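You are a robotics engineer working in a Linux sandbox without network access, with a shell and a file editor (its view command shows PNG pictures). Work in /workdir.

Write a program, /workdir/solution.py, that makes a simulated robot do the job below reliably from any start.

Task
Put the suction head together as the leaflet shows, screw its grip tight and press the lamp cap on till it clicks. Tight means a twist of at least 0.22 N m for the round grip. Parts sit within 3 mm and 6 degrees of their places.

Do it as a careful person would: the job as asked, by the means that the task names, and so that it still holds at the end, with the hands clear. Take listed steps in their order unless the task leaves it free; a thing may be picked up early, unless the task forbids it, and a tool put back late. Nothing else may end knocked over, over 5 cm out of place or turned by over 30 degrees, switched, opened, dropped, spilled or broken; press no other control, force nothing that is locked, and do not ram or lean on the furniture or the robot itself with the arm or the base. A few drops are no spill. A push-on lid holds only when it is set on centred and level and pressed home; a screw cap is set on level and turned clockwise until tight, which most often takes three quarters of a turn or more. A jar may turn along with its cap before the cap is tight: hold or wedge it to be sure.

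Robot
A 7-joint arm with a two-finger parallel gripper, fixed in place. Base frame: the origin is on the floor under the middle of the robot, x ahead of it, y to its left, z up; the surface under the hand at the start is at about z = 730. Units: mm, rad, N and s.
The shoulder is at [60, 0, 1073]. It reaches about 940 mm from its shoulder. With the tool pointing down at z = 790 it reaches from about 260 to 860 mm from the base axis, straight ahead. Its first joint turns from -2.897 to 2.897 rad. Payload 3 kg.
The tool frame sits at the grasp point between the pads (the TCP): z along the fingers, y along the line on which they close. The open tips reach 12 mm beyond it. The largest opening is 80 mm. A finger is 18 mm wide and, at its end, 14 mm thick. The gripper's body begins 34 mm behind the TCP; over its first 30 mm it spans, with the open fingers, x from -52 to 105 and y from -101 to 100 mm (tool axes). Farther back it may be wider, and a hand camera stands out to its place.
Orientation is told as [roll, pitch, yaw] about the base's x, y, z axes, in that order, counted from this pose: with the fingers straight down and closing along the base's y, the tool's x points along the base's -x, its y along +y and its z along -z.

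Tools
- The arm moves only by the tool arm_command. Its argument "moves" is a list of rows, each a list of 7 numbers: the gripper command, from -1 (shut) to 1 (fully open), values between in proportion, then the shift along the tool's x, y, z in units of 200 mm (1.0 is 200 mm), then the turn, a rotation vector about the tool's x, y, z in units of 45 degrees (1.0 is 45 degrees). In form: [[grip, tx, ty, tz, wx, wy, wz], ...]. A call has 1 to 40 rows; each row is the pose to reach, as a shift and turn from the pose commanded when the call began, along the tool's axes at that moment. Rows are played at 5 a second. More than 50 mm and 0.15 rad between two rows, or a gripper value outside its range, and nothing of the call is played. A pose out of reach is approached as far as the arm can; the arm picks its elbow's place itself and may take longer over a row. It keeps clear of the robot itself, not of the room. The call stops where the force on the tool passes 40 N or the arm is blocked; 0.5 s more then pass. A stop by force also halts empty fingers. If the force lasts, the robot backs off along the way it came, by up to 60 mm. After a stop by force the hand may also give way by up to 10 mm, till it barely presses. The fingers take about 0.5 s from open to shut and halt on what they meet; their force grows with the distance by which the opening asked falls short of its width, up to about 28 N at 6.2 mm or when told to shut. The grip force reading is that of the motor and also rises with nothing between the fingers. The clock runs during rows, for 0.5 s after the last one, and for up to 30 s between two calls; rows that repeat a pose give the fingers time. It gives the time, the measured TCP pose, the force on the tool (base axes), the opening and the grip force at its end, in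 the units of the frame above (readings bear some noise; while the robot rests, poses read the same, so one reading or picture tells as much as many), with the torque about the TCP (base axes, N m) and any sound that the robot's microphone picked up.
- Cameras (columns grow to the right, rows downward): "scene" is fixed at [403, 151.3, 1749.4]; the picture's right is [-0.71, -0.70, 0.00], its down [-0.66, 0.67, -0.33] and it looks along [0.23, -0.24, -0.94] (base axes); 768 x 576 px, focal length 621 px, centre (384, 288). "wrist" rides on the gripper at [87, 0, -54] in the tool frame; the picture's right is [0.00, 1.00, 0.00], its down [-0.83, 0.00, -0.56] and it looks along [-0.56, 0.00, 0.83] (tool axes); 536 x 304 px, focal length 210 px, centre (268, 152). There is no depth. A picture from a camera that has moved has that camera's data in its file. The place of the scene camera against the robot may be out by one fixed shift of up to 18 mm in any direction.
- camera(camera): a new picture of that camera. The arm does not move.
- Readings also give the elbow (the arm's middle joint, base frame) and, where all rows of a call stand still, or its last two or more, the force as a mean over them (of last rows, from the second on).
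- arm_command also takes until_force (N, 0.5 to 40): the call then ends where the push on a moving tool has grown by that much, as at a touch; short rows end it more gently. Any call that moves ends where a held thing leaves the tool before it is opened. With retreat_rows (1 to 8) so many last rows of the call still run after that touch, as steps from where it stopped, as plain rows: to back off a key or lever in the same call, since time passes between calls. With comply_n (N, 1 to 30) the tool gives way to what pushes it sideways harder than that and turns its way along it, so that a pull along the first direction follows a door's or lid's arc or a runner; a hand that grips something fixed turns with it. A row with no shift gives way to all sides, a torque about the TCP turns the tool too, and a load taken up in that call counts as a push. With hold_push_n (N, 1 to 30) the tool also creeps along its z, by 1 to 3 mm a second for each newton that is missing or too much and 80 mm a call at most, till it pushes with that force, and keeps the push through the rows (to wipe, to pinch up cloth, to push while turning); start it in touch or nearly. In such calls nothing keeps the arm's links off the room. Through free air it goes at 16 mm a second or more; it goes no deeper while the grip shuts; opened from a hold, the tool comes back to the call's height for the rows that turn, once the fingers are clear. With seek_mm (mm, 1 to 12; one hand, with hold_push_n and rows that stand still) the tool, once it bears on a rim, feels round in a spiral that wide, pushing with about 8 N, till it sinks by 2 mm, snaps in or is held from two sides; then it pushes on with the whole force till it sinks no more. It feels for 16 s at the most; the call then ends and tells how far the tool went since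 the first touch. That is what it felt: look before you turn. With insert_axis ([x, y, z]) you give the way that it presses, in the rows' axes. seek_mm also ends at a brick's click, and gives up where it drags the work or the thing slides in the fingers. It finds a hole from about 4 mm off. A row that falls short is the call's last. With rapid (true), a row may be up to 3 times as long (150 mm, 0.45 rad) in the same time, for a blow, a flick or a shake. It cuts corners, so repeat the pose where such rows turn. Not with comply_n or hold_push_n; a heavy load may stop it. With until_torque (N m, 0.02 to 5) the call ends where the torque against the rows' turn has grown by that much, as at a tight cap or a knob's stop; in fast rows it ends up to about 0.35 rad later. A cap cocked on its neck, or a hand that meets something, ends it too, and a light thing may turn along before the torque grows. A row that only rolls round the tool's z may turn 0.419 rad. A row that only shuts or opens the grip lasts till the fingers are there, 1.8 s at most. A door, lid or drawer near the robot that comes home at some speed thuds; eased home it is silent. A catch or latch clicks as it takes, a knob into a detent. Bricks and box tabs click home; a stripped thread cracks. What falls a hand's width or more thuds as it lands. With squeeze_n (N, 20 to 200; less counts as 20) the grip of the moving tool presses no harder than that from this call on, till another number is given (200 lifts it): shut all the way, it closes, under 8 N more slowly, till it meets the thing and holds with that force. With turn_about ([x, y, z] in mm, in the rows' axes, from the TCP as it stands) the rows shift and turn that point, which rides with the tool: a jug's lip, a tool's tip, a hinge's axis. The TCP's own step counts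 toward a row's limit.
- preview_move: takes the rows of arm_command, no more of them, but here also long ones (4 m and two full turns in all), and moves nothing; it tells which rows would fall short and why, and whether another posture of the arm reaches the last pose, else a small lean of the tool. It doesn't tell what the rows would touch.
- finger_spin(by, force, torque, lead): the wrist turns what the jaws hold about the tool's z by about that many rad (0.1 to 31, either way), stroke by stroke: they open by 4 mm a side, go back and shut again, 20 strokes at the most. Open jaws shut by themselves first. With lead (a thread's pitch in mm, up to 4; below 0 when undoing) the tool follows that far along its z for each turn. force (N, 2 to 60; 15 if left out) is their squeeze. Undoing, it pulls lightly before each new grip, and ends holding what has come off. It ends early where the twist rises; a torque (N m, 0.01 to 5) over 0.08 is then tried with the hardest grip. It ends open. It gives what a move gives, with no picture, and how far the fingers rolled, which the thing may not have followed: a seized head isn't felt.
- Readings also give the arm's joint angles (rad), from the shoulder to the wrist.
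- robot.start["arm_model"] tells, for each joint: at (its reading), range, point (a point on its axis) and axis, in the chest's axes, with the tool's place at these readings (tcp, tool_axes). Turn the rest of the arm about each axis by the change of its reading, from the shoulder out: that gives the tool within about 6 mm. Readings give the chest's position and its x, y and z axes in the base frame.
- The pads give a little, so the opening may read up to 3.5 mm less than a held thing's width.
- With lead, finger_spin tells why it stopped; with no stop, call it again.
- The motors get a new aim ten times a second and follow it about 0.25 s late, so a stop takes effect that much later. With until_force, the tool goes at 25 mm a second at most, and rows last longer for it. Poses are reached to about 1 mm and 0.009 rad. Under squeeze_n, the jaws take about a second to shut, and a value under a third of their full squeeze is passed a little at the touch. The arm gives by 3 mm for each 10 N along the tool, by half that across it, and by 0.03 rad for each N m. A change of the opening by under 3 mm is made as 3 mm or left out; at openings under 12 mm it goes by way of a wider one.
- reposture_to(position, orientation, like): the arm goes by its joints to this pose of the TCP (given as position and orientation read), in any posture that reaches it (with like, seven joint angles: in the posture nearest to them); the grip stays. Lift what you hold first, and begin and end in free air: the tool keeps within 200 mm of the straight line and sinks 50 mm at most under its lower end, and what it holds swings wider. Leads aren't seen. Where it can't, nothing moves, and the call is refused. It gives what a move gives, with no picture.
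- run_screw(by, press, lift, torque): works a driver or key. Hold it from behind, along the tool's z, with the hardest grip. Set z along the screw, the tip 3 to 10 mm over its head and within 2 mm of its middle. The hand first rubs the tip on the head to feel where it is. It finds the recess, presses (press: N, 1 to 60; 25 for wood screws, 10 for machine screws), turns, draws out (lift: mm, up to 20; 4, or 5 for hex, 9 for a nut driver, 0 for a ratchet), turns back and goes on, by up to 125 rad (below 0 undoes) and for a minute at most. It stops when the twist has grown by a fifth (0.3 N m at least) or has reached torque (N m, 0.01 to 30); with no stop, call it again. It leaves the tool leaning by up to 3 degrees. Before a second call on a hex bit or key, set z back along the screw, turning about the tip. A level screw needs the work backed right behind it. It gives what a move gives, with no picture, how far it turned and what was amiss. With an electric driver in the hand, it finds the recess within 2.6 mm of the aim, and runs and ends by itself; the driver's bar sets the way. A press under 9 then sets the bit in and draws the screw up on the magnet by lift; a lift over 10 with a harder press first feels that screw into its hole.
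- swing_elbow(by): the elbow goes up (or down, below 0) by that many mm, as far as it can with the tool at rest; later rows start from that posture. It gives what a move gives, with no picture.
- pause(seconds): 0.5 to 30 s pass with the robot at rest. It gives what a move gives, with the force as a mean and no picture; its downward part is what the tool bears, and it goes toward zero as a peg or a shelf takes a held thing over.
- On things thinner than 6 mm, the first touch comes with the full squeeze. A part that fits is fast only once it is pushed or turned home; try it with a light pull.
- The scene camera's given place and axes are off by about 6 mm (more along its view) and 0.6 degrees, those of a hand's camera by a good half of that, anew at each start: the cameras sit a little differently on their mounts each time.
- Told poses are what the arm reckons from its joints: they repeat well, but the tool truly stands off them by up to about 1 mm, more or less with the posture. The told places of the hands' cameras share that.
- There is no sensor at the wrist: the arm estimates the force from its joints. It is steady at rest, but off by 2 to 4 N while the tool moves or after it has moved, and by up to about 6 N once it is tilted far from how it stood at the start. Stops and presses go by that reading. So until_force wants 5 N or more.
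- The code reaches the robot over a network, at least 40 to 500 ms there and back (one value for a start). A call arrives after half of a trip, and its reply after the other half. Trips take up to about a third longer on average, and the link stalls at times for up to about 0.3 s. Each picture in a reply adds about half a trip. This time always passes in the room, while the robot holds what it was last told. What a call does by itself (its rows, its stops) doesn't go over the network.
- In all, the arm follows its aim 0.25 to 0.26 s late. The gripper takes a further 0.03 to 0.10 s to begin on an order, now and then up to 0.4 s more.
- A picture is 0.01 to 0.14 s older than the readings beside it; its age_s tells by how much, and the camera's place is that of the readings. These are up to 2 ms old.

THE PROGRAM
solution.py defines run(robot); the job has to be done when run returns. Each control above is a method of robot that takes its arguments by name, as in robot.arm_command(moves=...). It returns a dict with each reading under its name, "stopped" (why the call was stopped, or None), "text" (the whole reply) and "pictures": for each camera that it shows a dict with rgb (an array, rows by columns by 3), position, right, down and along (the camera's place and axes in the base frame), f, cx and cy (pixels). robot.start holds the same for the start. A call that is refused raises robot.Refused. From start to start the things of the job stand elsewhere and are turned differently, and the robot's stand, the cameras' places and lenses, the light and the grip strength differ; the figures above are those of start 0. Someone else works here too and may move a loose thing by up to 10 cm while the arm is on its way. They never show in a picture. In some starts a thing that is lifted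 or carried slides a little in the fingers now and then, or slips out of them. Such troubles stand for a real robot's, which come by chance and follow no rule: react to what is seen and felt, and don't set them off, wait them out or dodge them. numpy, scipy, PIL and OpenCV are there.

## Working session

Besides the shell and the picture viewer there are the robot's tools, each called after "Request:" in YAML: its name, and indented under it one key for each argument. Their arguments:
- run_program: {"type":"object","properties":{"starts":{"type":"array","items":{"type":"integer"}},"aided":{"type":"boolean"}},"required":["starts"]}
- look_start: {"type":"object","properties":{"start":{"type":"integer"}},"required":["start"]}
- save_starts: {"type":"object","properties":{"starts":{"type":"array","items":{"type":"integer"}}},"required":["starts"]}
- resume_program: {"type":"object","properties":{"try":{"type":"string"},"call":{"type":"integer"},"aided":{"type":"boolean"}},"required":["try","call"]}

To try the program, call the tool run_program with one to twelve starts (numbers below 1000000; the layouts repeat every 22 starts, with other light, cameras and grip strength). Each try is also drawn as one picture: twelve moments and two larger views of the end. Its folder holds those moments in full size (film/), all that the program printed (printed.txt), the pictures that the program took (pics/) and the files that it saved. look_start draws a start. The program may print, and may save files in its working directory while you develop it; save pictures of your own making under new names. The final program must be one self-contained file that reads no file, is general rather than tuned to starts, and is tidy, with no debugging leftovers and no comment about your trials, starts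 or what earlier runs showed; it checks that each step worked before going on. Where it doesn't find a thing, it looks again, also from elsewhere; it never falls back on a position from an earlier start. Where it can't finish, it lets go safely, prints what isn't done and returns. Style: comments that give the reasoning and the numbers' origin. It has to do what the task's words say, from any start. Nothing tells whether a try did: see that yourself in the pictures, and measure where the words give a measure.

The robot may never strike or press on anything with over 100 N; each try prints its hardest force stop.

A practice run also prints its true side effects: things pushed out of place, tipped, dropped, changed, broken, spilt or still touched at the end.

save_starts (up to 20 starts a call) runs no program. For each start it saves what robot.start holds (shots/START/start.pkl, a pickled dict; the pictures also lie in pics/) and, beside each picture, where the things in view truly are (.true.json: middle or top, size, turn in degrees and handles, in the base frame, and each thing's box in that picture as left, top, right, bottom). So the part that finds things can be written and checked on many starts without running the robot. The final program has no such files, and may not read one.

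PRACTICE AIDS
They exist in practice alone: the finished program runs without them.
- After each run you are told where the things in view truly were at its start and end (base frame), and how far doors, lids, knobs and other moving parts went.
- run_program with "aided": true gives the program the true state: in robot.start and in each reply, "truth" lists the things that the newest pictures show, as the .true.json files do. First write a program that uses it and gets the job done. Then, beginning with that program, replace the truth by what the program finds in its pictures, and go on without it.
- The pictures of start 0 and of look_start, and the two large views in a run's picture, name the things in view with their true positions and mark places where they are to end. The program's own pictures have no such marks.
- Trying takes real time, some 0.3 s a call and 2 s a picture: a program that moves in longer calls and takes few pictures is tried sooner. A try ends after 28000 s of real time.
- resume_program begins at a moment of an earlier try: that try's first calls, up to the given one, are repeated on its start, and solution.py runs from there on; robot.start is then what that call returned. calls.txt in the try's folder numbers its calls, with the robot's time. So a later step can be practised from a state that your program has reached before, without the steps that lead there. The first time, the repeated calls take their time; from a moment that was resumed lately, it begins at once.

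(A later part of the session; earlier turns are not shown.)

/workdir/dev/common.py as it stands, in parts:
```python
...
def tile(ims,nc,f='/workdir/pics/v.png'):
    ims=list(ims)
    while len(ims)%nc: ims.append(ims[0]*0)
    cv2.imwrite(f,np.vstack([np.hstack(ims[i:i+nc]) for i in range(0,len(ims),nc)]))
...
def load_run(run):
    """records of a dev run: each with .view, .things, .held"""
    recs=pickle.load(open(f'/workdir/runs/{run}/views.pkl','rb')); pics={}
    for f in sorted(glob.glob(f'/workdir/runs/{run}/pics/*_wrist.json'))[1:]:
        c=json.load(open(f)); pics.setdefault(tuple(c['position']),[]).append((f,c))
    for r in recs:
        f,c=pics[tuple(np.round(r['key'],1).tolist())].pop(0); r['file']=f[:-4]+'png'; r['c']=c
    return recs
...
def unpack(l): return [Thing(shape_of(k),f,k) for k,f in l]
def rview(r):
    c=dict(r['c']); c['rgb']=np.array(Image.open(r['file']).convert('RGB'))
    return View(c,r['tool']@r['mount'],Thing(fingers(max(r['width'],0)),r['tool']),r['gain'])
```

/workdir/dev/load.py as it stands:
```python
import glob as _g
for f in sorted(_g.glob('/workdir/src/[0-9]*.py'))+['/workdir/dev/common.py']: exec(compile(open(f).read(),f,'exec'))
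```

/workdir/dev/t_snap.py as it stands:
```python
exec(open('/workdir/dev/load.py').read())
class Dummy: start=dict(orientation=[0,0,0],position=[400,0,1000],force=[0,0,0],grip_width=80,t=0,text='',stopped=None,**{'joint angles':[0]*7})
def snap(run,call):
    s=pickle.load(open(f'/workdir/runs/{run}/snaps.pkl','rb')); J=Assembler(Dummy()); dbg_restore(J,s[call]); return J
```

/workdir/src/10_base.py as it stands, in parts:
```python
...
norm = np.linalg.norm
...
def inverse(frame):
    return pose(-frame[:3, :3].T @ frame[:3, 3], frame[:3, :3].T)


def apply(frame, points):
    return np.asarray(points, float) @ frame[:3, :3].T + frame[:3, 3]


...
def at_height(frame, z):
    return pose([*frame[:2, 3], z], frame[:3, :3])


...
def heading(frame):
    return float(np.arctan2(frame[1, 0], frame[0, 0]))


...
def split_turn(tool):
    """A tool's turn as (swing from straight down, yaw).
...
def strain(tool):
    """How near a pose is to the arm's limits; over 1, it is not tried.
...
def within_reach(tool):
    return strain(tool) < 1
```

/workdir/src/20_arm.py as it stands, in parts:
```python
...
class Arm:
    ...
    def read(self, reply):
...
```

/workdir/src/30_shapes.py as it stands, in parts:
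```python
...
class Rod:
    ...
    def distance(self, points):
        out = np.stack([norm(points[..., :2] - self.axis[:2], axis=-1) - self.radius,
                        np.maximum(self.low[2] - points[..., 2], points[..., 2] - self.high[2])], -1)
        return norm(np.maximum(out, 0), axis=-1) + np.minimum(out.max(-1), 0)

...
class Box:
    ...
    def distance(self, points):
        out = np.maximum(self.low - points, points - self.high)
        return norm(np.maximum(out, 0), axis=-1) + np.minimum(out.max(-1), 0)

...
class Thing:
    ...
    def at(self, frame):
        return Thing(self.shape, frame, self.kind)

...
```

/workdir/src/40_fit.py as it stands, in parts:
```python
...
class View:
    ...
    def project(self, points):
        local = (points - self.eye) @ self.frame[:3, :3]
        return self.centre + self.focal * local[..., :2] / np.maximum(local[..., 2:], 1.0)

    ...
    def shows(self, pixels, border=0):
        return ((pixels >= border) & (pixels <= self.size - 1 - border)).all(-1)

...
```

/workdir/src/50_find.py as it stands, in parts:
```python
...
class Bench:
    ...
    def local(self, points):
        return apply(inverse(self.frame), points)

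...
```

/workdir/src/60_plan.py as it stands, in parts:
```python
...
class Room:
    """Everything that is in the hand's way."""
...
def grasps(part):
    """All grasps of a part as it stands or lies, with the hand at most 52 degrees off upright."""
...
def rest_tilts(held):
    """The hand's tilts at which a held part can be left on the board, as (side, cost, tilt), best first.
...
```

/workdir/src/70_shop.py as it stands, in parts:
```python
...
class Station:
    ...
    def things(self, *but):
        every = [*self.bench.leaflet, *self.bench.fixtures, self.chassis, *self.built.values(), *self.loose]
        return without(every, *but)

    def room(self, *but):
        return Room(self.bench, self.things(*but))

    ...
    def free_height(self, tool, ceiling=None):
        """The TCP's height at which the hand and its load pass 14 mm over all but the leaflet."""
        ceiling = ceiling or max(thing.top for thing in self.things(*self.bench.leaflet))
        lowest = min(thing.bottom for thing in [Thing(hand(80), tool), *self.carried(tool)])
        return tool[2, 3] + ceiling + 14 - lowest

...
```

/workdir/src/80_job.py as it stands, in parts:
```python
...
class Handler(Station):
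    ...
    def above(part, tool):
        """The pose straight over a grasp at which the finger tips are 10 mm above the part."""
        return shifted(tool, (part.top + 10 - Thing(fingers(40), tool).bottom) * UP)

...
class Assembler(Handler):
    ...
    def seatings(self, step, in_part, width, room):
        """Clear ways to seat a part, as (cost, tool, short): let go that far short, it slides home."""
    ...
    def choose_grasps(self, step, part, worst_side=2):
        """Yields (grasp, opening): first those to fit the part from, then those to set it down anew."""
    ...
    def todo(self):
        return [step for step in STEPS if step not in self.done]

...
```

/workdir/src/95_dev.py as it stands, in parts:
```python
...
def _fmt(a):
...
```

```bash
cd /workdir && cat > dev/t_why.py <<'E'
exec(open('/workdir/dev/t_snap.py').read())
import sys
def why(run,call,kind):
    J=snap(run,call); step=[s for s in J.todo() if s.kind==kind][0]
    part=min([p for p in J.loose if p.kind==kind],key=J.urgency)
    print('==',run,_fmt(part), 'local',J.bench.local(part.middle).round(), 'head', np.degrees(heading(inverse(J.bench.frame)@part.frame)).round())
    for t in J.things(part):
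        d=t.distance(apply(part.frame,part.shape.crust)).min()
        if d<130: print('   near',_fmt(t),round(d))
    G=grasps(part); room=J.room(part); own=Room(J.bench,[part])
    R=[g for g in G if within_reach(part.frame@g.in_part)]
    print(' grasps',len(G),'reach',len(R))
    rows=[]
    for g in R:
        tool=part.frame@g.in_part
        o=min(g.width+9,80)
        rows.append((min(room.gap(tool,o),3*own.gap(tool,o)),g,tool))
    C=[r for r in rows if r[0]>2]
    print(' clear',len(C))
    for gap,g,tool in sorted(rows,key=lambda r:-r[0])[:8]:
        held=part.at(inverse(g.in_part))
        print('  gap %.1f pitch %.0f at %s yaw %.0f tilt %.0f strain %.2f'%(gap,np.degrees(g.pitch),g.in_part[:3,3].round(),np.degrees(split_turn(tool)[1]),np.degrees(norm(split_turn(tool)[0])),strain(tool)), 'seat',len(J.seatings(step,g.in_part,g.width,room)),'rest',[(s,round(np.degrees(t))) for s,_,t in rest_tilts(held)[:2]], 'above strain %.2f'%strain(J.above(part,tool)), 'free %.2f'%strain(at_height(tool,J.free_height(tool))))
    t=time.time(); ch=list(itertools.islice(J.choose_grasps(step,part),25)); print(' chosen',len(ch),round(time.time()-t,1))
    return J,step,part
if __name__=='__main__':
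    for a in sys.argv[1:]:
        r,c,k=a.split(','); why(r,int(c),k)
E
python3 dev/t_why.py 017_start24,671,cap 017_start35,137,motor 017_start40,135,motor 017_start38,783,bar
```

```text
== 017_start24 cap@[492.6, -186.7, 736.2]/0 local [ 138. -148.   -2.] head 144.0
   near label@[512.5, -48.6, 737.2]/0 75
   near chassis@[640.0, -48.6, 793.0]/0 84
   near panel@[639.5, -166.5, 790.3]/1 111
   near cover@[640.6, -48.7, 799.9]/0 115
 grasps 9432 reach 5955
 clear 0
  gap -33.7 pitch 38 at [-1. -2. 21.] yaw -48 tilt 37 strain 0.35 seat 0 rest [(0, 38), (0, 35)] above strain 0.36 free 0.37
  gap -33.7 pitch 38 at [ 2. -1. 21.] yaw 42 tilt 38 strain 0.39 seat 0 rest [(0, 38), (0, 35)] above strain 0.38 free 0.32
  gap -33.7 pitch 38 at [ 2.  0. 21.] yaw 57 tilt 38 strain 0.51 seat 0 rest [(0, 38), (0, 35)] above strain 0.50 free 0.41
  gap -33.7 pitch 38 at [ 2.  1. 21.] yaw 72 tilt 38 strain 0.65 seat 0 rest [(0, 38), (0, 35)] above strain 0.64 free 0.50
  gap -33.7 pitch 38 at [ 2.  1. 21.] yaw 87 tilt 38 strain 0.81 seat 0 rest [(0, 38), (0, 35)] above strain 0.79 free 0.61
  gap -33.7 pitch 38 at [ 2.  2. 21.] yaw 102 tilt 38 strain 0.98 seat 0 rest [(0, 38), (0, 35)] above strain 0.96 free 0.73
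  gap -33.7 pitch 38 at [-2.  1. 21.] yaw -138 tilt 37 strain 0.87 seat 0 rest [(0, 38), (0, 35)] above strain 0.85 free 0.64
  gap -33.7 pitch 38 at [-2. -0. 21.] yaw -123 tilt 37 strain 0.70 seat 0 rest [(0, 38), (0, 35)] above strain 0.69 free 0.59
 chosen 0 6.4
== 017_start35 motor@[788.2, 431.0, 763.9]/0 local [-331.  148.   27.] head 174.0
   near stand@[752.9, 339.7, 744.3]/0 36
   near panel@[752.0, 369.9, 779.8]/0 43
   near panel@[752.0, 309.7, 779.7]/0 103
   near filter@[704.1, 433.9, 764.6]/0 53
 grasps 17712 reach 3260
 clear 0
  gap -0.0 pitch 30 at [-4.  6. 33.] yaw 210 tilt 30 strain 0.89 seat 0 rest [(0, 30), (0, 28)] above strain 0.85 free 0.85
  gap -0.0 pitch -30 at [-4.  6. 33.] yaw 30 tilt 30 strain 0.89 seat 0 rest [(0, -30), (0, -28)] above strain 0.84 free 0.73
  gap -0.0 pitch 30 at [ 0.  0. 38.] yaw 255 tilt 30 strain 0.99 seat 0 rest [(0, 30), (0, 28)] above strain 0.99 free 1.00
  gap -0.0 pitch 30 at [-2.  0. 42.] yaw 255 tilt 30 strain 0.98 seat 0 rest [(0, 30), (0, 28)] above strain 0.99 free 1.00
  gap -0.0 pitch 30 at [-3.  1. 45.] yaw 255 tilt 30 strain 0.98 seat 0 rest [(0, 30), (0, 28)] above strain 0.98 free 1.00
  gap -0.0 pitch -30 at [ 0.  0. 38.] yaw 75 tilt 30 strain 0.95 seat 0 rest [(0, -30), (0, -28)] above strain 0.89 free 0.83
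  gap -0.0 pitch -30 at [-2.  0. 42.] yaw 75 tilt 30 strain 0.93 seat 0 rest [(0, -30), (0, -28)] above strain 0.88 free 0.82
  gap -0.0 pitch -30 at [-3.  1. 45.] yaw 75 tilt 30 strain 0.92 seat 0 rest [(0, -30), (0, -28)] above strain 0.87 free 0.81
 chosen 0 7.1
== 017_start40 motor@[849.9, 410.0, 765.7]/0 local [-308.  162.   27.] head 63.0
   near stand@[801.5, 341.5, 745.7]/0 15
   near panel@[801.0, 371.6, 781.4]/0 25
   near panel@[801.9, 311.4, 781.2]/0 82
   near filter@[740.1, 437.1, 766.9]/0 81
 grasps 17712 reach 131
 clear 0
  gap -1.4 pitch -38 at [-2. -2. 46.] yaw 22 tilt 37 strain 1.00 seat 0 rest [(0, -38), (0, -35)] above strain 0.93 free 0.83
  gap -1.4 pitch 38 at [-2. -2. 46.] yaw 202 tilt 37 strain 1.00 seat 0 rest [(0, 38), (0, 35)] above strain 0.93 free 0.85
  gap -1.7 pitch -38 at [-4. -4. 44.] yaw 22 tilt 37 strain 0.98 seat 0 rest [(0, -38), (0, -35)] above strain 0.91 free 0.80
  gap -1.7 pitch -38 at [-3. -3. 44.] yaw 22 tilt 37 strain 0.99 seat 0 rest [(0, -38), (0, -35)] above strain 0.92 free 0.81
  gap -1.7 pitch -38 at [-3. -3. 42.] yaw 22 tilt 37 strain 0.99 seat 0 rest [(0, -38), (0, -35)] above strain 0.92 free 0.81
  gap -1.7 pitch -38 at [-4. -4. 38.] yaw 22 tilt 37 strain 0.99 seat 0 rest [(0, -35), (0, -32)] above strain 0.91 free 0.80
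  gap -1.7 pitch 38 at [-4. -4. 44.] yaw 202 tilt 37 strain 0.98 seat 0 rest [(0, 38), (0, 35)] above strain 0.91 free 0.82
  gap -1.7 pitch 38 at [-4. -4. 38.] yaw 202 tilt 37 strain 0.99 seat 0 rest [(0, 38), (0, 35)] above strain 0.91 free 0.82
 chosen 0 2.5
== 017_start38 bar@[534.8, -18.7, 743.7]/0 local [  69. -105.    6.] head 11.0
   near rack@[659.0, -235.8, 745.4]/0 101
   near label@[512.1, 50.7, 736.9]/0 0
   near chassis@[640.1, 50.1, 792.5]/0 26
   near mount@[640.6, 91.3, 765.2]/1 97
   near cup@[641.8, 137.6, 771.7]/0 123
   near motor@[640.0, 92.1, 782.4]/0 101
   near filter@[642.1, 137.3, 782.7]/1 128
   near impeller@[639.8, 91.0, 800.6]/0 105
   near cell@[640.5, 42.0, 784.4]/2 94
   near cell@[640.6, 21.7, 783.6]/1 90
   near cell@[639.4, 0.8, 783.6]/2 83
   near cell@[640.3, -20.4, 783.8]/1 82
   near cell@[640.2, -41.9, 784.3]/1 77
 grasps 786 reach 643
 clear 0
  gap 0.0 pitch 45 at [-3.  0. 20.] yaw 101 tilt 45 strain 0.75 seat 0 rest [(0, 45), (0, 42)] above strain 0.74 free 0.65
  gap -0.1 pitch 38 at [-5.  0. 17.] yaw 101 tilt 37 strain 0.73 seat 0 rest [(0, 38), (0, 35)] above strain 0.71 free 0.59
  gap -0.1 pitch 38 at [-6.  0. 18.] yaw 101 tilt 37 strain 0.73 seat 0 rest [(0, 38), (0, 35)] above strain 0.70 free 0.59
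  gap -0.1 pitch 38 at [-5.  0. 19.] yaw 101 tilt 37 strain 0.73 seat 0 rest [(0, 38), (0, 35)] above strain 0.71 free 0.59
  gap -0.2 pitch 30 at [-7.  0. 16.] yaw 101 tilt 30 strain 0.69 seat 0 rest [(0, 30), (0, 28)] above strain 0.66 free 0.52
  gap -0.2 pitch 38 at [-2.  0. 21.] yaw 101 tilt 37 strain 0.73 seat 0 rest [(0, 38), (0, 35)] above strain 0.71 free 0.59
  gap -0.2 pitch 38 at [-2.  0. 19.] yaw 101 tilt 37 strain 0.73 seat 0 rest [(0, 38), (0, 35)] above strain 0.71 free 0.59
  gap -0.2 pitch 30 at [-2.  0. 19.] yaw 101 tilt 30 strain 0.69 seat 0 rest [(0, 30), (0, 28)] above strain 0.66 free 0.52
 chosen 0 1.1
```

```bash
cd /workdir && ls runs/017_start24 | grep -v "^o" ; ls runs/017_start24/o*cap* | head -5; ls runs/017_start35/o*review_motor* | head -2; ls runs/017_start40/o*review_motor* | head -2; ls runs/017_start38/o*review_bar* | head -2; python3 - <<'E'
import glob,cv2,numpy as np
ims=[]
for r,t in (('24','review_cap'),('35','review_motor'),('40','review_motor'),('38','review_bar')):
    f=sorted(glob.glob(f'runs/017_start{r}/o*{t}*.jpg'))
    ims.append(cv2.resize(cv2.imread(f[0]),None,fx=.75,fy=.75,interpolation=cv2.INTER_AREA))
cv2.imwrite('pics/v.png',np.vstack([np.hstack(ims[:2]),np.hstack(ims[2:])]))
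E
```

```text
calls.txt
film
film.png
log.txt
pics
printed.txt
snaps.pkl
solution.py
views.pkl
runs/017_start24/o111_review_cap.jpg
runs/017_start24/o112_review_cap.jpg
runs/017_start24/o113_review_cap.jpg
runs/017_start24/o114_review_cap.jpg
runs/017_start24/o115_review_cap.jpg
runs/017_start35/o015_review_motor.jpg
runs/017_start35/o016_review_motor.jpg
runs/017_start40/o015_review_motor.jpg
runs/017_start40/o016_review_motor.jpg
runs/017_start38/o118_review_bar.jpg
runs/017_start38/o119_review_bar.jpg
```

View /workdir/pics/v.png

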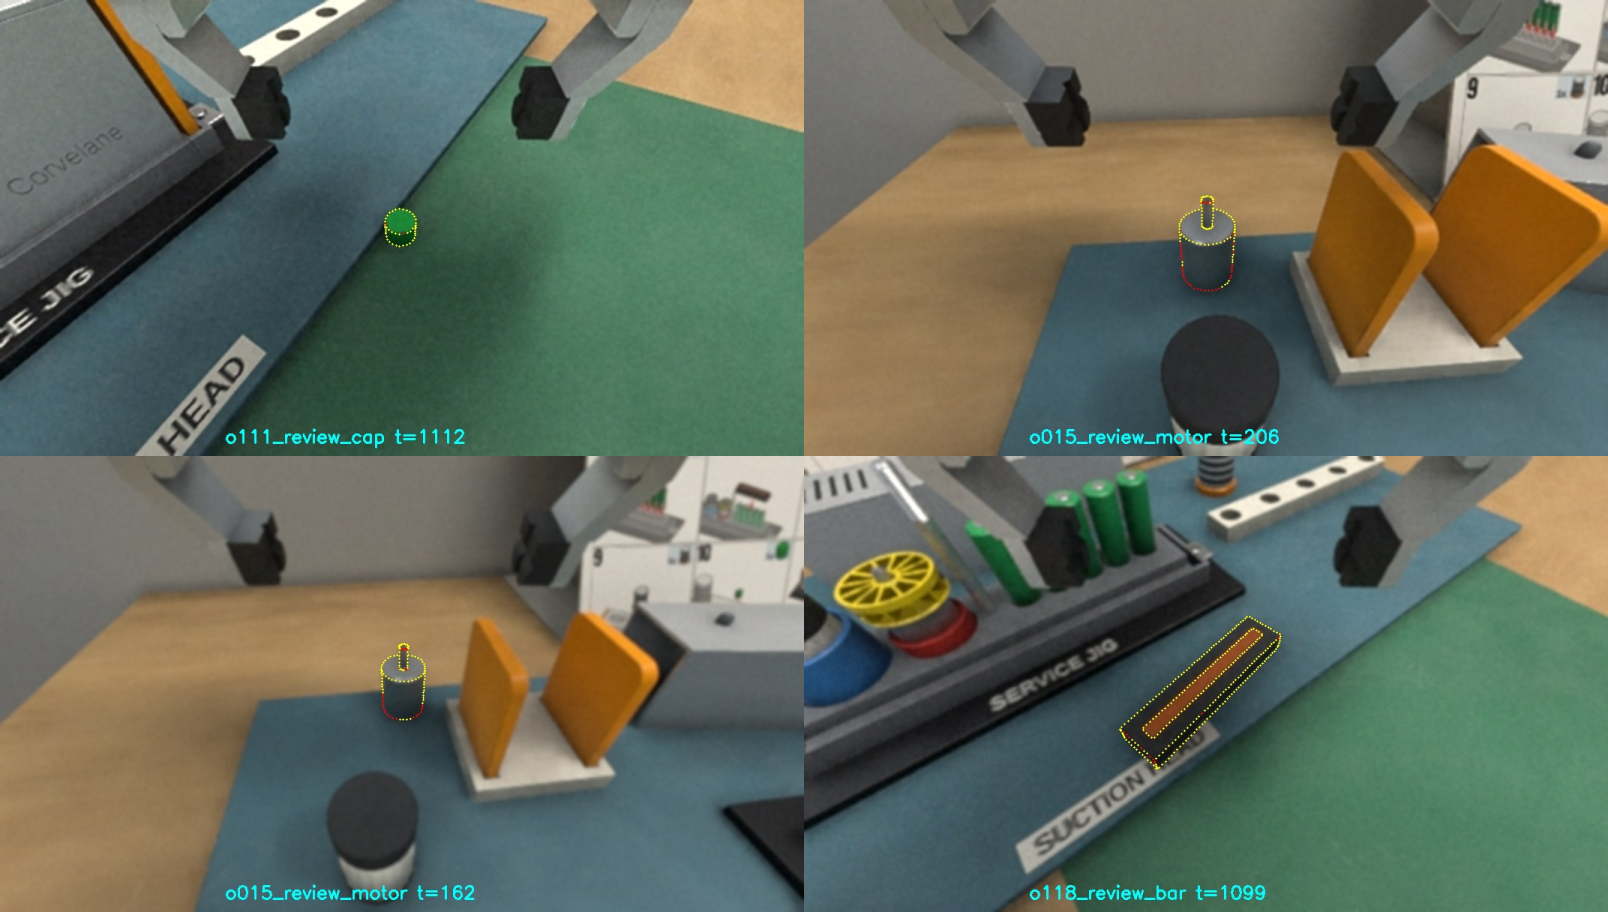

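```bash
cd /workdir && grep -B12 -A14 "TROUBLE bar stopped" runs/017_start39/log.txt | cut -c1-200; cat > /tmp/a.py <<'E'
exec(open('/workdir/dev/load.py').read())
R=load_run('017_start39'); P=np.array([576,317,752.]); c=[]
for r in R:
    if r['t']>924:
        v=rview(r); u=v.project(P); d=norm(P-v.eye)
        if v.shows(u,45): c.append((d,r['t'],v,u))
c.sort(key=lambda x:x[0]); ims=[]; seen=[]
for d,t,v,u in c:
    if any(norm(v.eye-e)<40 for e in seen): continue
    seen.append(v.eye)
    im=cv2.getRectSubPix(np.clip(v.image*1.5,0,255).astype(np.uint8)[...,::-1].copy(),(130,100),tuple(map(float,u)))
    ims.append(cv2.resize(im[::-1,::-1],None,fx=4,fy=4,interpolation=cv2.INTER_CUBIC))
tile(ims[:6],3)
E
python3 /tmp/a.py; grep -h "left the tool" runs/01[57]*/log.txt | grep TROUBLE | cut -c1-60; grep -c "left the tool" runs/01[57]*/log.txt
```

```text
894   chassis [0.03,0.02,0.15]r[0.0,0.0,-0.0] 0.67
894   seated [0.34,1.11,0.13] 1.45 0.71
894 STEP bar 50.00 
894   call 715
908   find  bar@[661.9,251.8,745.4]/0 5523.88 0.78
908  grasp bar@[661.9,251.8,745.4]/0 pitch 0.00 at [0.0,0.0,13.5] opening 45 yaw 135.00 tilt 0.00 gap 6.77
913   before grip [-0.56,0.01,0.07] 0.66
917   width 26.40 27 37.90 [-1.1,-0.1,3.2]
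918   held [0.17,0.07,-0.02]r[-0.0,-0.0,0.0] 0.70 slid [0.32,0.0,-0.35]r[-0.0,-0.2,0.0] 0.68 0.01 
922    marks 0.95 [0.98,0.93,1.0,1.0] 275
922  seating yaw 134.96 short 0 gap 8.21
924    STOP stopped in row 7: the held thing left the tool; the commanded pose is now the measured one [567.5,404.1,876.8] [-0.3,-1.1,0.1]
924 TROUBLE bar stopped in row 7: the held thing left the tool; the commanded pose is 
924 STEP bar 50.00 shaken
924   call 738
939   chassis [-0.0,-0.11,0.27]r[0.0,0.0,-0.0] 0.70
939   chassis [-0.1,0.12,0.36]r[0.0,0.0,-0.1] 0.68
939   inspect mount 55 0.63
939   inspect cup 112 0.68
939   inspect motor 44 0.49
939   inspect filter 107 0.68
939   inspect impeller 229 0.66
939   inspect cell 164 0.80
939   inspect cell 156 0.81
939   inspect cell 154 0.88
939   inspect cell 155 0.83
939   inspect cell 154 0.82
211 TROUBLE stopped in row 12: the held thing left the tool;
521 TROUBLE stopped in row 5: the held thing left the tool; 
646 TROUBLE stopped in row 5: the held thing left the tool; 
814 TROUBLE stopped in row 5: the held thing left the tool; 
341 TROUBLE cell stopped in row 4: the held thing left the t
838 TROUBLE panel stopped in row 6: the held thing left the 
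152 TROUBLE cup stopped in row 7: the held thing left the to
660 TROUBLE cell stopped in row 4: the held thing left the t
924 TROUBLE bar stopped in row 7: the held thing left the to
457 TROUBLE cell stopped in row 21: the held thing left the 
308 TROUBLE filter stopped in row 10: the held thing left th
384 TROUBLE cell stopped in row 4: the held thing left the t
625 TROUBLE bar stopped in row 4: the held thing left the to
runs/015_start1/log.txt:7
runs/015_start11/log.txt:2
runs/015_start12/log.txt:0
runs/015_start20/log.txt:0
runs/017_start24/log.txt:0
runs/017_start29/log.txt:0
runs/017_start31/log.txt:0
runs/017_start32/log.txt:4
runs/017_start35/log.txt:0
runs/017_start36/log.txt:0
runs/017_start38/log.txt:0
runs/017_start39/log.txt:6
runs/017_start40/log.txt:0
runs/017_start41/log.txt:2
runs/017_start6/log.txt:2
runs/017_start8/log.txt:4
```

View /workdir/pics/v.png

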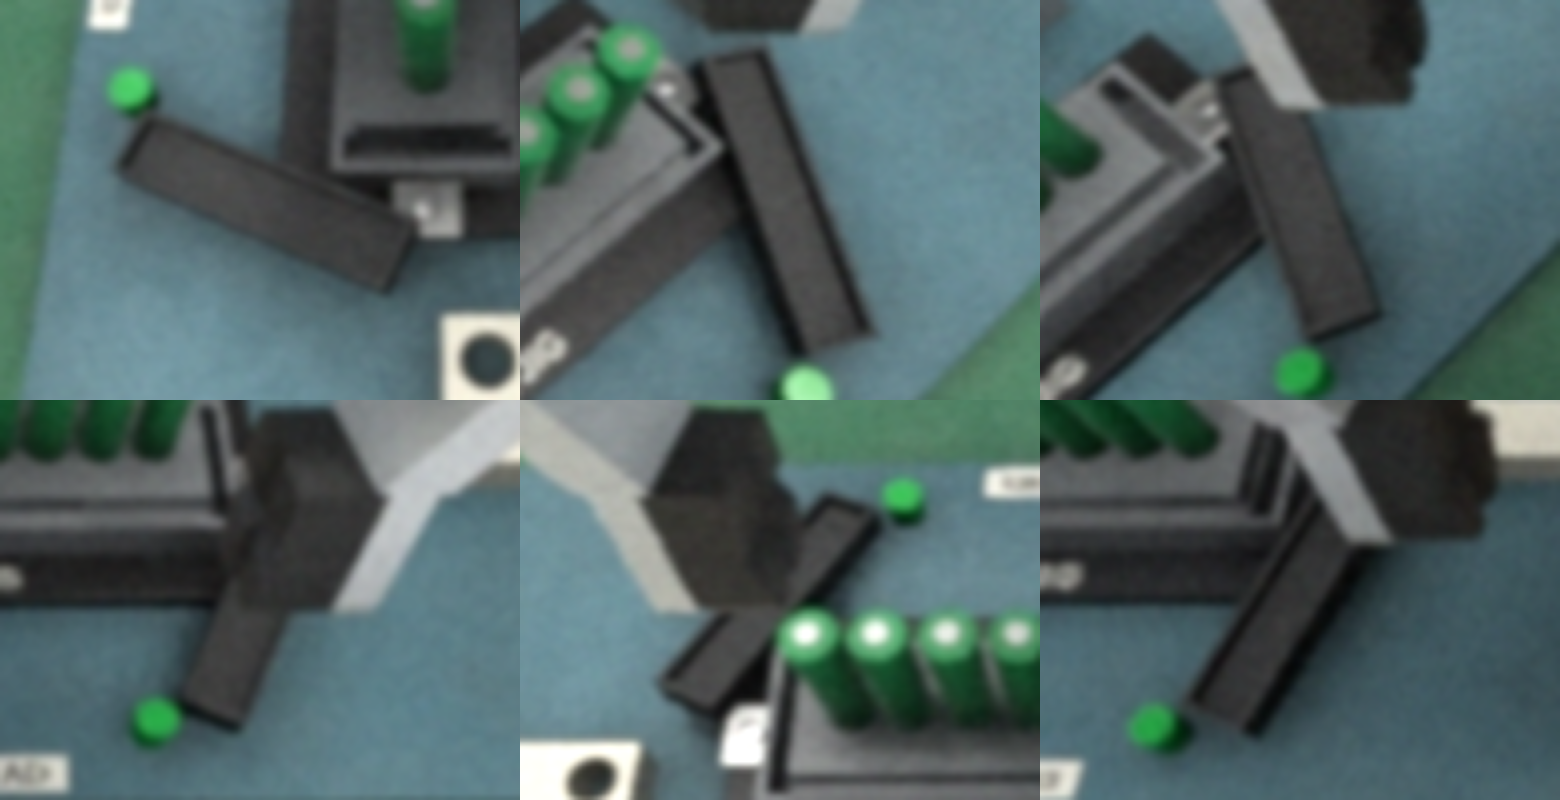

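```bash
cd /workdir && awk '$1>=480 && $1<=830' runs/017_start38/log.txt | grep -v -E "inspect|chassis|marks|call" | cut -c1-150 | head -70
```

```text
489   find  cell@[631.1,-401.0,737.8]/90 2087.27 0.63
489  grasp cell@[631.1,-401.0,737.8]/90 pitch -90.00 at [-7.0,0.0,54.0] opening 36 yaw -90.23 tilt 0.00 gap 15
496   before grip [0.39,0.18,0.01] 0.66
503   width 17.00 18 30.20 [-0.1,1.3,-1.3]
504   held [-0.1,0.0,-0.08]r[-0.0,0.1,-0.0] 0.33 slid [-1.68,0.0,1.78]r[0.0,-2.6,0.0] 0.73 -0.01 SLID
507  put down cell@[541.0,310.6,746.3]/90 yaw 60.00 tilt 2.50
519   touched down 4.23
533   find  cell@[539.1,310.8,746.4]/90 2516.22 0.75
533  grasp cell@[539.1,310.8,746.4]/90 pitch 90.00 at [-7.0,0.0,54.0] opening 36 yaw 59.51 tilt 0.00 gap 15
544   before grip [0.39,0.23,-0.16] 0.60
551   width 17.00 18 30.30 [0.0,0.9,-1.2]
552   held [-0.31,0.04,0.01]r[-0.0,0.0,-0.0] 0.12 slid [4.39,0.0,13.46]r[-0.0,16.4,0.0] 0.33 -0.20 
555   held [-0.36,0.01,0.01]r[-0.0,0.0,-0.0] 0.23 slid [1.17,0.0,3.4]r[-0.0,4.9,0.0] 0.46 0.11 SLID
555  put down cell@[541.0,310.6,746.2]/90 yaw 90.00 tilt 5.00
567   touched down 5.71
583   find  cell@[541.0,310.6,746.8]/90 2649.48 0.63
583  grasp cell@[541.0,310.6,746.8]/90 pitch -37.50 at [-7.91,0.0,58.31] opening 36 yaw -90.37 tilt 52.50 gap 14.26
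597   before grip [0.15,0.35,-0.1] 0.77
601   width 17.00 18 30.10 [-0.2,2.4,1.8]
602   held [0.07,0.09,-0.0]r[-0.0,0.0,0.0] 0.55 slid [1.88,-0.0,-1.9]r[-0.0,4.2,0.0] 0.64 0.00 
605  put down cell@[541.0,310.6,770.0]/0 yaw 90.00 tilt 37.50
616   touched down 5.29
629   find  cell@[540.1,310.1,770.6]/180 2255.75 0.71
629  grasp cell@[540.1,310.1,770.6]/180 pitch -127.50 at [-2.24,2.24,47.56] opening 36 yaw 63.22 tilt 52.50 gap 15
646   before grip [0.0,0.0,0.0] 0.00
658   find  cell@[540.2,309.9,770.6]/180 2437.09 0.74
658  grasp cell@[540.2,309.9,770.6]/180 pitch -127.50 at [-2.24,-2.24,47.56] opening 36 yaw 85.13 tilt 52.50 gap 15
676   before grip [0.0,0.0,0.0] 0.00
693   find  cell@[540.5,310.0,770.7]/180 2413.98 0.68
693  grasp cell@[540.5,310.0,770.7]/180 pitch -127.50 at [0.82,3.07,47.56] opening 36 yaw 42.10 tilt 52.50 gap 15
712   before grip [0.0,0.0,0.0] 0.00
732   find  cell@[540.7,309.9,770.8]/180 2376.40 0.70
732  grasp cell@[540.7,309.9,770.8]/180 pitch -127.50 at [0.82,3.07,47.56] opening 36 yaw 114.41 tilt 52.50 gap 15
752   before grip [0.0,0.0,0.0] 0.00
767   find  cell@[540.8,309.7,770.2]/180 2139.09 0.61
767  grasp cell@[540.8,309.7,770.2]/180 pitch -127.50 at [-3.07,-0.82,47.56] opening 36 yaw -5.59 tilt 52.50 gap 14.31
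787   before grip [0.0,0.0,0.0] 0.00
787 TROUBLE cell the cell cannot be got into the jaws the right way up
787 STEP cell 92.00 shaken
800 STEP cell 92.00 
812   find  cell@[540.8,310.3,770.5]/180 2168.51 0.61
812  grasp cell@[540.8,310.3,770.5]/180 pitch -127.50 at [-2.75,1.59,47.56] opening 36 yaw 15.78 tilt 52.50 gap 15
```

```bash
cd /workdir && sed -n '/STEP grip/,$p' runs/017_start8/log.txt | grep -v -E "inspect|marks|call" | cut -c1-210 | head -60
```

```text
834 STEP grip -12.80 
847   find  grip@[794.0,-228.8,762.9]/0 3684.10 0.75
847  grasp grip@[794.0,-228.8,762.9]/0 pitch 0.00 at [0.0,0.0,44.5] opening 54 yaw 10.43 tilt 0.00 gap 15
851   before grip [0.15,-0.15,0.14] 0.74
857   width 35.20 36 28.70 [-0.7,0.9,-0.1]
858   held [0.14,-0.12,-0.02]r[-0.0,-0.0,0.0] 0.76 slid [0.45,0.0,-0.46]r[-0.0,-0.3,-0.0] 0.76 0.01 
861  seating yaw 30.18 short 0 gap 15
865   chassis [-0.27,0.61,-0.15]r[-0.0,-0.0,-0.0] 0.83
868   chassis [-0.37,0.56,-0.02]r[-0.0,-0.0,-0.0] 0.82
872   lowered left 4.63 off [0.13,0.02] [-0.9,1.3,2.6] 
876   chassis [0.05,0.52,0.04]r[-0.0,-0.0,-0.0] 0.81
876   seated [-0.1,0.17,4.5] 0.16 0.74
945   spin mean force: [-1.39,-0.03,0.64] | fingers rolled: 18.85 | strokes: 7 [-0.01,-0.19,0.08] sunk 3.40
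1011   spin mean force: [0.48,-0.47,0.48] | fingers rolled: 9.879 | strokes: 7 | stopped: the twist at the wrist rose to the torque asked for [-0.08,0.08,0.05] sunk 2.50
1014    twist 0.00
1015    twist 0.01
1016    twist 0.02
1017    twist 0.03
1018    twist -0.01
1019    twist -0.02
1020    twist -0.03
1021    twist -0.05
1023   spin mean force: [-1.92,-0.88,1.08] | fingers rolled: 0.0 | strokes: 0 | stopped: the jaws are shut,and hold nothing [0.04,-0.16,0.01] sunk 2.40
1026    twist -0.05
1027    twist -0.03
1028    twist -0.09
1029    twist -0.09
1030    twist -0.07
1030    twist -0.09
1031    twist -0.06
1032    twist -0.03
1034   spin mean force: [-0.7,1.68,-0.08] | fingers rolled: 0.0 | strokes: 0 | stopped: the jaws are shut,and hold nothing [-0.13,-0.15,-0.03] sunk 2.80
1037    twist -0.02
1038    twist 0.02
1039    twist 0.00
1040    twist 0.00
1041    twist -0.02
1042    twist 0.06
1043    twist 0.05
1044    twist 0.08
1046   spin mean force: [-0.27,0.94,-0.4] | fingers rolled: 0.0 | strokes: 0 | stopped: the jaws are shut,and hold nothing [-0.15,-0.05,0.03] sunk 3.10
1049    twist 0.00
1050    twist 0.03
1051    twist 0.06
1052    twist 0.01
1053    twist 0.01
1054    twist -0.01
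1054    twist -0.01
1056    twist 0.02
1058 TROUBLE grip the grip does not get tight
1058 STEP grip -12.80 shaken
1071   chassis [11.18,13.22,-0.03]r[-0.0,-0.0,-1.6] 0.82
1071   chassis [11.29,13.18,0.03]r[-0.0,-0.0,-1.6] 0.73
1071 STEP grip -12.80 
1073   chassis [11.31,13.28,0.07]r[-0.0,-0.0,-1.6] 0.72
1073   seated [-0.25,-0.17,-0.2] 0.48 0.75
1091   spin mean force: [-1.41,-0.22,0.53] | fingers rolled: 0.035 | strokes: 2 | stopped: the twist at the wrist rose to the torque asked for [-0.02,-0.15,0.13] sunk 0.54
1094    twist 0.56
1098   chassis [11.41,13.44,0.14]r[-0.0,-0.0,-1.6] 0.85
1098   seated [-0.07,0.3,-0.63] 0.07 0.78
```

```bash
cd /workdir && grep -n -i "finger_spin" runs/017_start8/calls.txt | cut -c1-250; n=$(grep -n -i "finger_spin" runs/017_start8/calls.txt | head -1 | cut -d: -f1); sed -n "$((n-2)),$((n+8))p" runs/017_start8/calls.txt | cut -c1-300; grep -h " spin " runs/01[257]*/log.txt | sed 's/mean force: \[[^]]*\] | //; s/the twist at the wrist rose to the torque asked for/T/' | cut -c1-120 | head -60; ls runs/017_start8/film
```

```text
753:753 944.8 s finger_spin
754:754 1010.9 s finger_spin
765:765 1022.9 s finger_spin
776:776 1034.5 s finger_spin
787:787 1046.0 s finger_spin
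819:819 1090.7 s finger_spin
751 879.9 s arm_command
752 880.9 s arm_command
753 944.8 s finger_spin
754 1010.9 s finger_spin
755 1012.2 s arm_command
756 1013.2 s arm_command
757 1014.1 s arm_command
758 1015.1 s arm_command
759 1016.0 s arm_command
760 1017.0 s arm_command
761 1018.0 s arm_command
786   spin fingers rolled: 18.151 | strokes: 7 [0.16,0.03,-0.04] sunk 2.78
832   spin fingers rolled: 8.203 | strokes: 5 | stopped: T [0.31,0.0,-0.14] sunk 3.08
704   spin fingers rolled: 18.151 | strokes: 7 [-0.14,-0.05,-0.02] sunk 3.79
752   spin fingers rolled: 7.47 | strokes: 5 | stopped: T [0.15,-0.01,-0.06] sunk 5.49
807   spin fingers rolled: 18.675 | strokes: 7 [-0.08,-0.15,0.12] sunk 0.32
852   spin fingers rolled: 6.772 | strokes: 5 | stopped: T [0.05,-0.26,-0.04] sunk 1.22
900   spin fingers rolled: 18.85 | strokes: 7 [0.27,-0.09,-0.01] sunk 3.69
947   spin fingers rolled: 6.72 | strokes: 5 | stopped: T [0.19,-0.05,-0.01] sunk 5.29
1154   spin fingers rolled: 18.85 | strokes: 7 [0.07,0.12,0.04] sunk 4.75
1201   spin fingers rolled: 6.353 | strokes: 5 | stopped: T [0.07,-0.19,0.04] sunk 5.75
1075   spin fingers rolled: 18.85 | strokes: 7 [-0.16,-0.15,-0.08] sunk 3.12
1118   spin fingers rolled: 6.772 | strokes: 5 | stopped: T [-0.07,0.07,-0.09] sunk 5.42
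1038   spin fingers rolled: 18.85 | strokes: 7 [-0.03,-0.32,-0.12] sunk 4.66
1085   spin fingers rolled: 6.772 | strokes: 5 | stopped: T [0.28,-0.04,-0.13] sunk 5.56
1100   spin fingers rolled: 18.85 | strokes: 7 [0.13,-0.11,0.07] sunk 5.06
1154   spin fingers rolled: 6.353 | strokes: 6 | stopped: T [-0.1,0.27,-0.1] sunk 6.76
995   spin fingers rolled: 18.85 | strokes: 7 [0.1,-0.01,-0.16] sunk 3.18
1040   spin fingers rolled: 6.772 | strokes: 5 | stopped: T [-0.05,-0.15,-0.37] sunk 3.98
1103   spin fingers rolled: 18.85 | strokes: 7 [0.13,0.19,-0.24] sunk 5.45
1151   spin fingers rolled: 6.789 | strokes: 5 | stopped: T [-0.02,0.13,-0.17] sunk 6.55
1518   spin fingers rolled: 18.85 | strokes: 7 [0.16,0.1,0.21] sunk 4.08
1564   spin fingers rolled: 6.772 | strokes: 5 | stopped: T [0.17,-0.04,0.24] sunk 5.68
1018   spin fingers rolled: 18.85 | strokes: 7 [-0.2,-0.03,0.05] sunk 2.94
1062   spin fingers rolled: 6.754 | strokes: 5 | stopped: T [-0.39,-0.09,-0.09] sunk 3.84
1449   spin fingers rolled: 18.85 | strokes: 7 [0.13,-0.06,0.14] sunk 4.21
1497   spin fingers rolled: 7.156 | strokes: 5 | stopped: T [0.26,-0.09,0.07] sunk 6.01
945   spin fingers rolled: 18.85 | strokes: 7 [-0.01,-0.19,0.08] sunk 3.40
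1011   spin fingers rolled: 9.879 | strokes: 7 | stopped: T [-0.08,0.08,0.05] sunk 2.50
1023   spin fingers rolled: 0.0 | strokes: 0 | stopped: the jaws are shut,and hold nothing [0.04,-0.16,0.01] sunk 2.40
1034   spin fingers rolled: 0.0 | strokes: 0 | stopped: the jaws are shut,and hold nothing [-0.13,-0.15,-0.03] sunk 2.80
1046   spin fingers rolled: 0.0 | strokes: 0 | stopped: the jaws are shut,and hold nothing [-0.15,-0.05,0.03] sunk 3.10
1091   spin fingers rolled: 0.035 | strokes: 2 | stopped: T [-0.02,-0.15,0.13] sunk 0.54
00_0s.png
01_37s.png
02_102s.png
03_144s.png
04_207s.png
05_289s.png
06_358s.png
07_492s.png
08_677s.png
09_835s.png
10_1011s.png
11_1155s.png
```

```bash
cd /workdir && cat > /tmp/a.py <<'E'
exec(open('/workdir/dev/load.py').read())
R=load_run('017_start8')
for r in R:
    if 870<r['t']<1100: print(round(r['t']), r['tool'][:3,3].round(1), np.degrees(split_turn(r['tool'])[1]).round(), r['width'], [f[:3,3].round(1) for k,f in r['things'] if k=='chassis'])
im=cv2.imread('runs/017_start8/film/10_1011s.png'); print(im.shape)
cv2.imwrite('pics/v.png',im)
E
python3 /tmp/a.py
```

```text
876 [639.9  12.9 910.4] 30.0 45.3 [array([640.5,   0.5, 737.5])]
1066 [630.9   8.3 949.6] -40.0 80.0 [array([640.5,   0.1, 737.6])]
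1071 [631.1  -8.  949.7] 40.0 80.0 [array([640.5,   0.1, 737.6])]
1073 [631.2  -8.  949.7] 40.0 80.0 [array([653.1, -11.1, 737.6])]
1098 [653.2   1.9 903.9] 39.0 50.6 [array([653.2, -11.2, 737.6])]
(400, 640, 3)
```

View /workdir/pics/v.png

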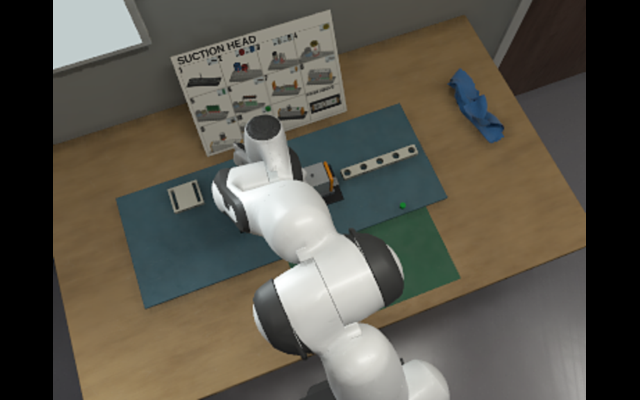

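```bash
cd /workdir && cat > /tmp/a.py <<'E'
exec(open('/workdir/dev/load.py').read())
R=load_run('017_start38'); ims=[]
for r in R:
    if 475<r['t']<660:
        v=rview(r); P=np.array([631,-401,738.]) if r['t']<503 else np.array([540,310.5,747. if r['t']<603 else 771])
        if r['held']: P=unpack(r['held'])[0].middle
        u=v.project(P)
        im=cv2.getRectSubPix(np.clip(v.image*1.5,0,255).astype(np.uint8)[...,::-1].copy(),(110,110),tuple(map(float,u)))
        im=cv2.resize(im[::-1,::-1],None,fx=2.9,fy=2.9,interpolation=cv2.INTER_CUBIC); cv2.putText(im,str(round(r['t'])),(5,20),0,.7,(255,255,0),2); ims.append(im)
tile(ims[:20],5)
E
python3 /tmp/a.py
```

```text
(no output)
```

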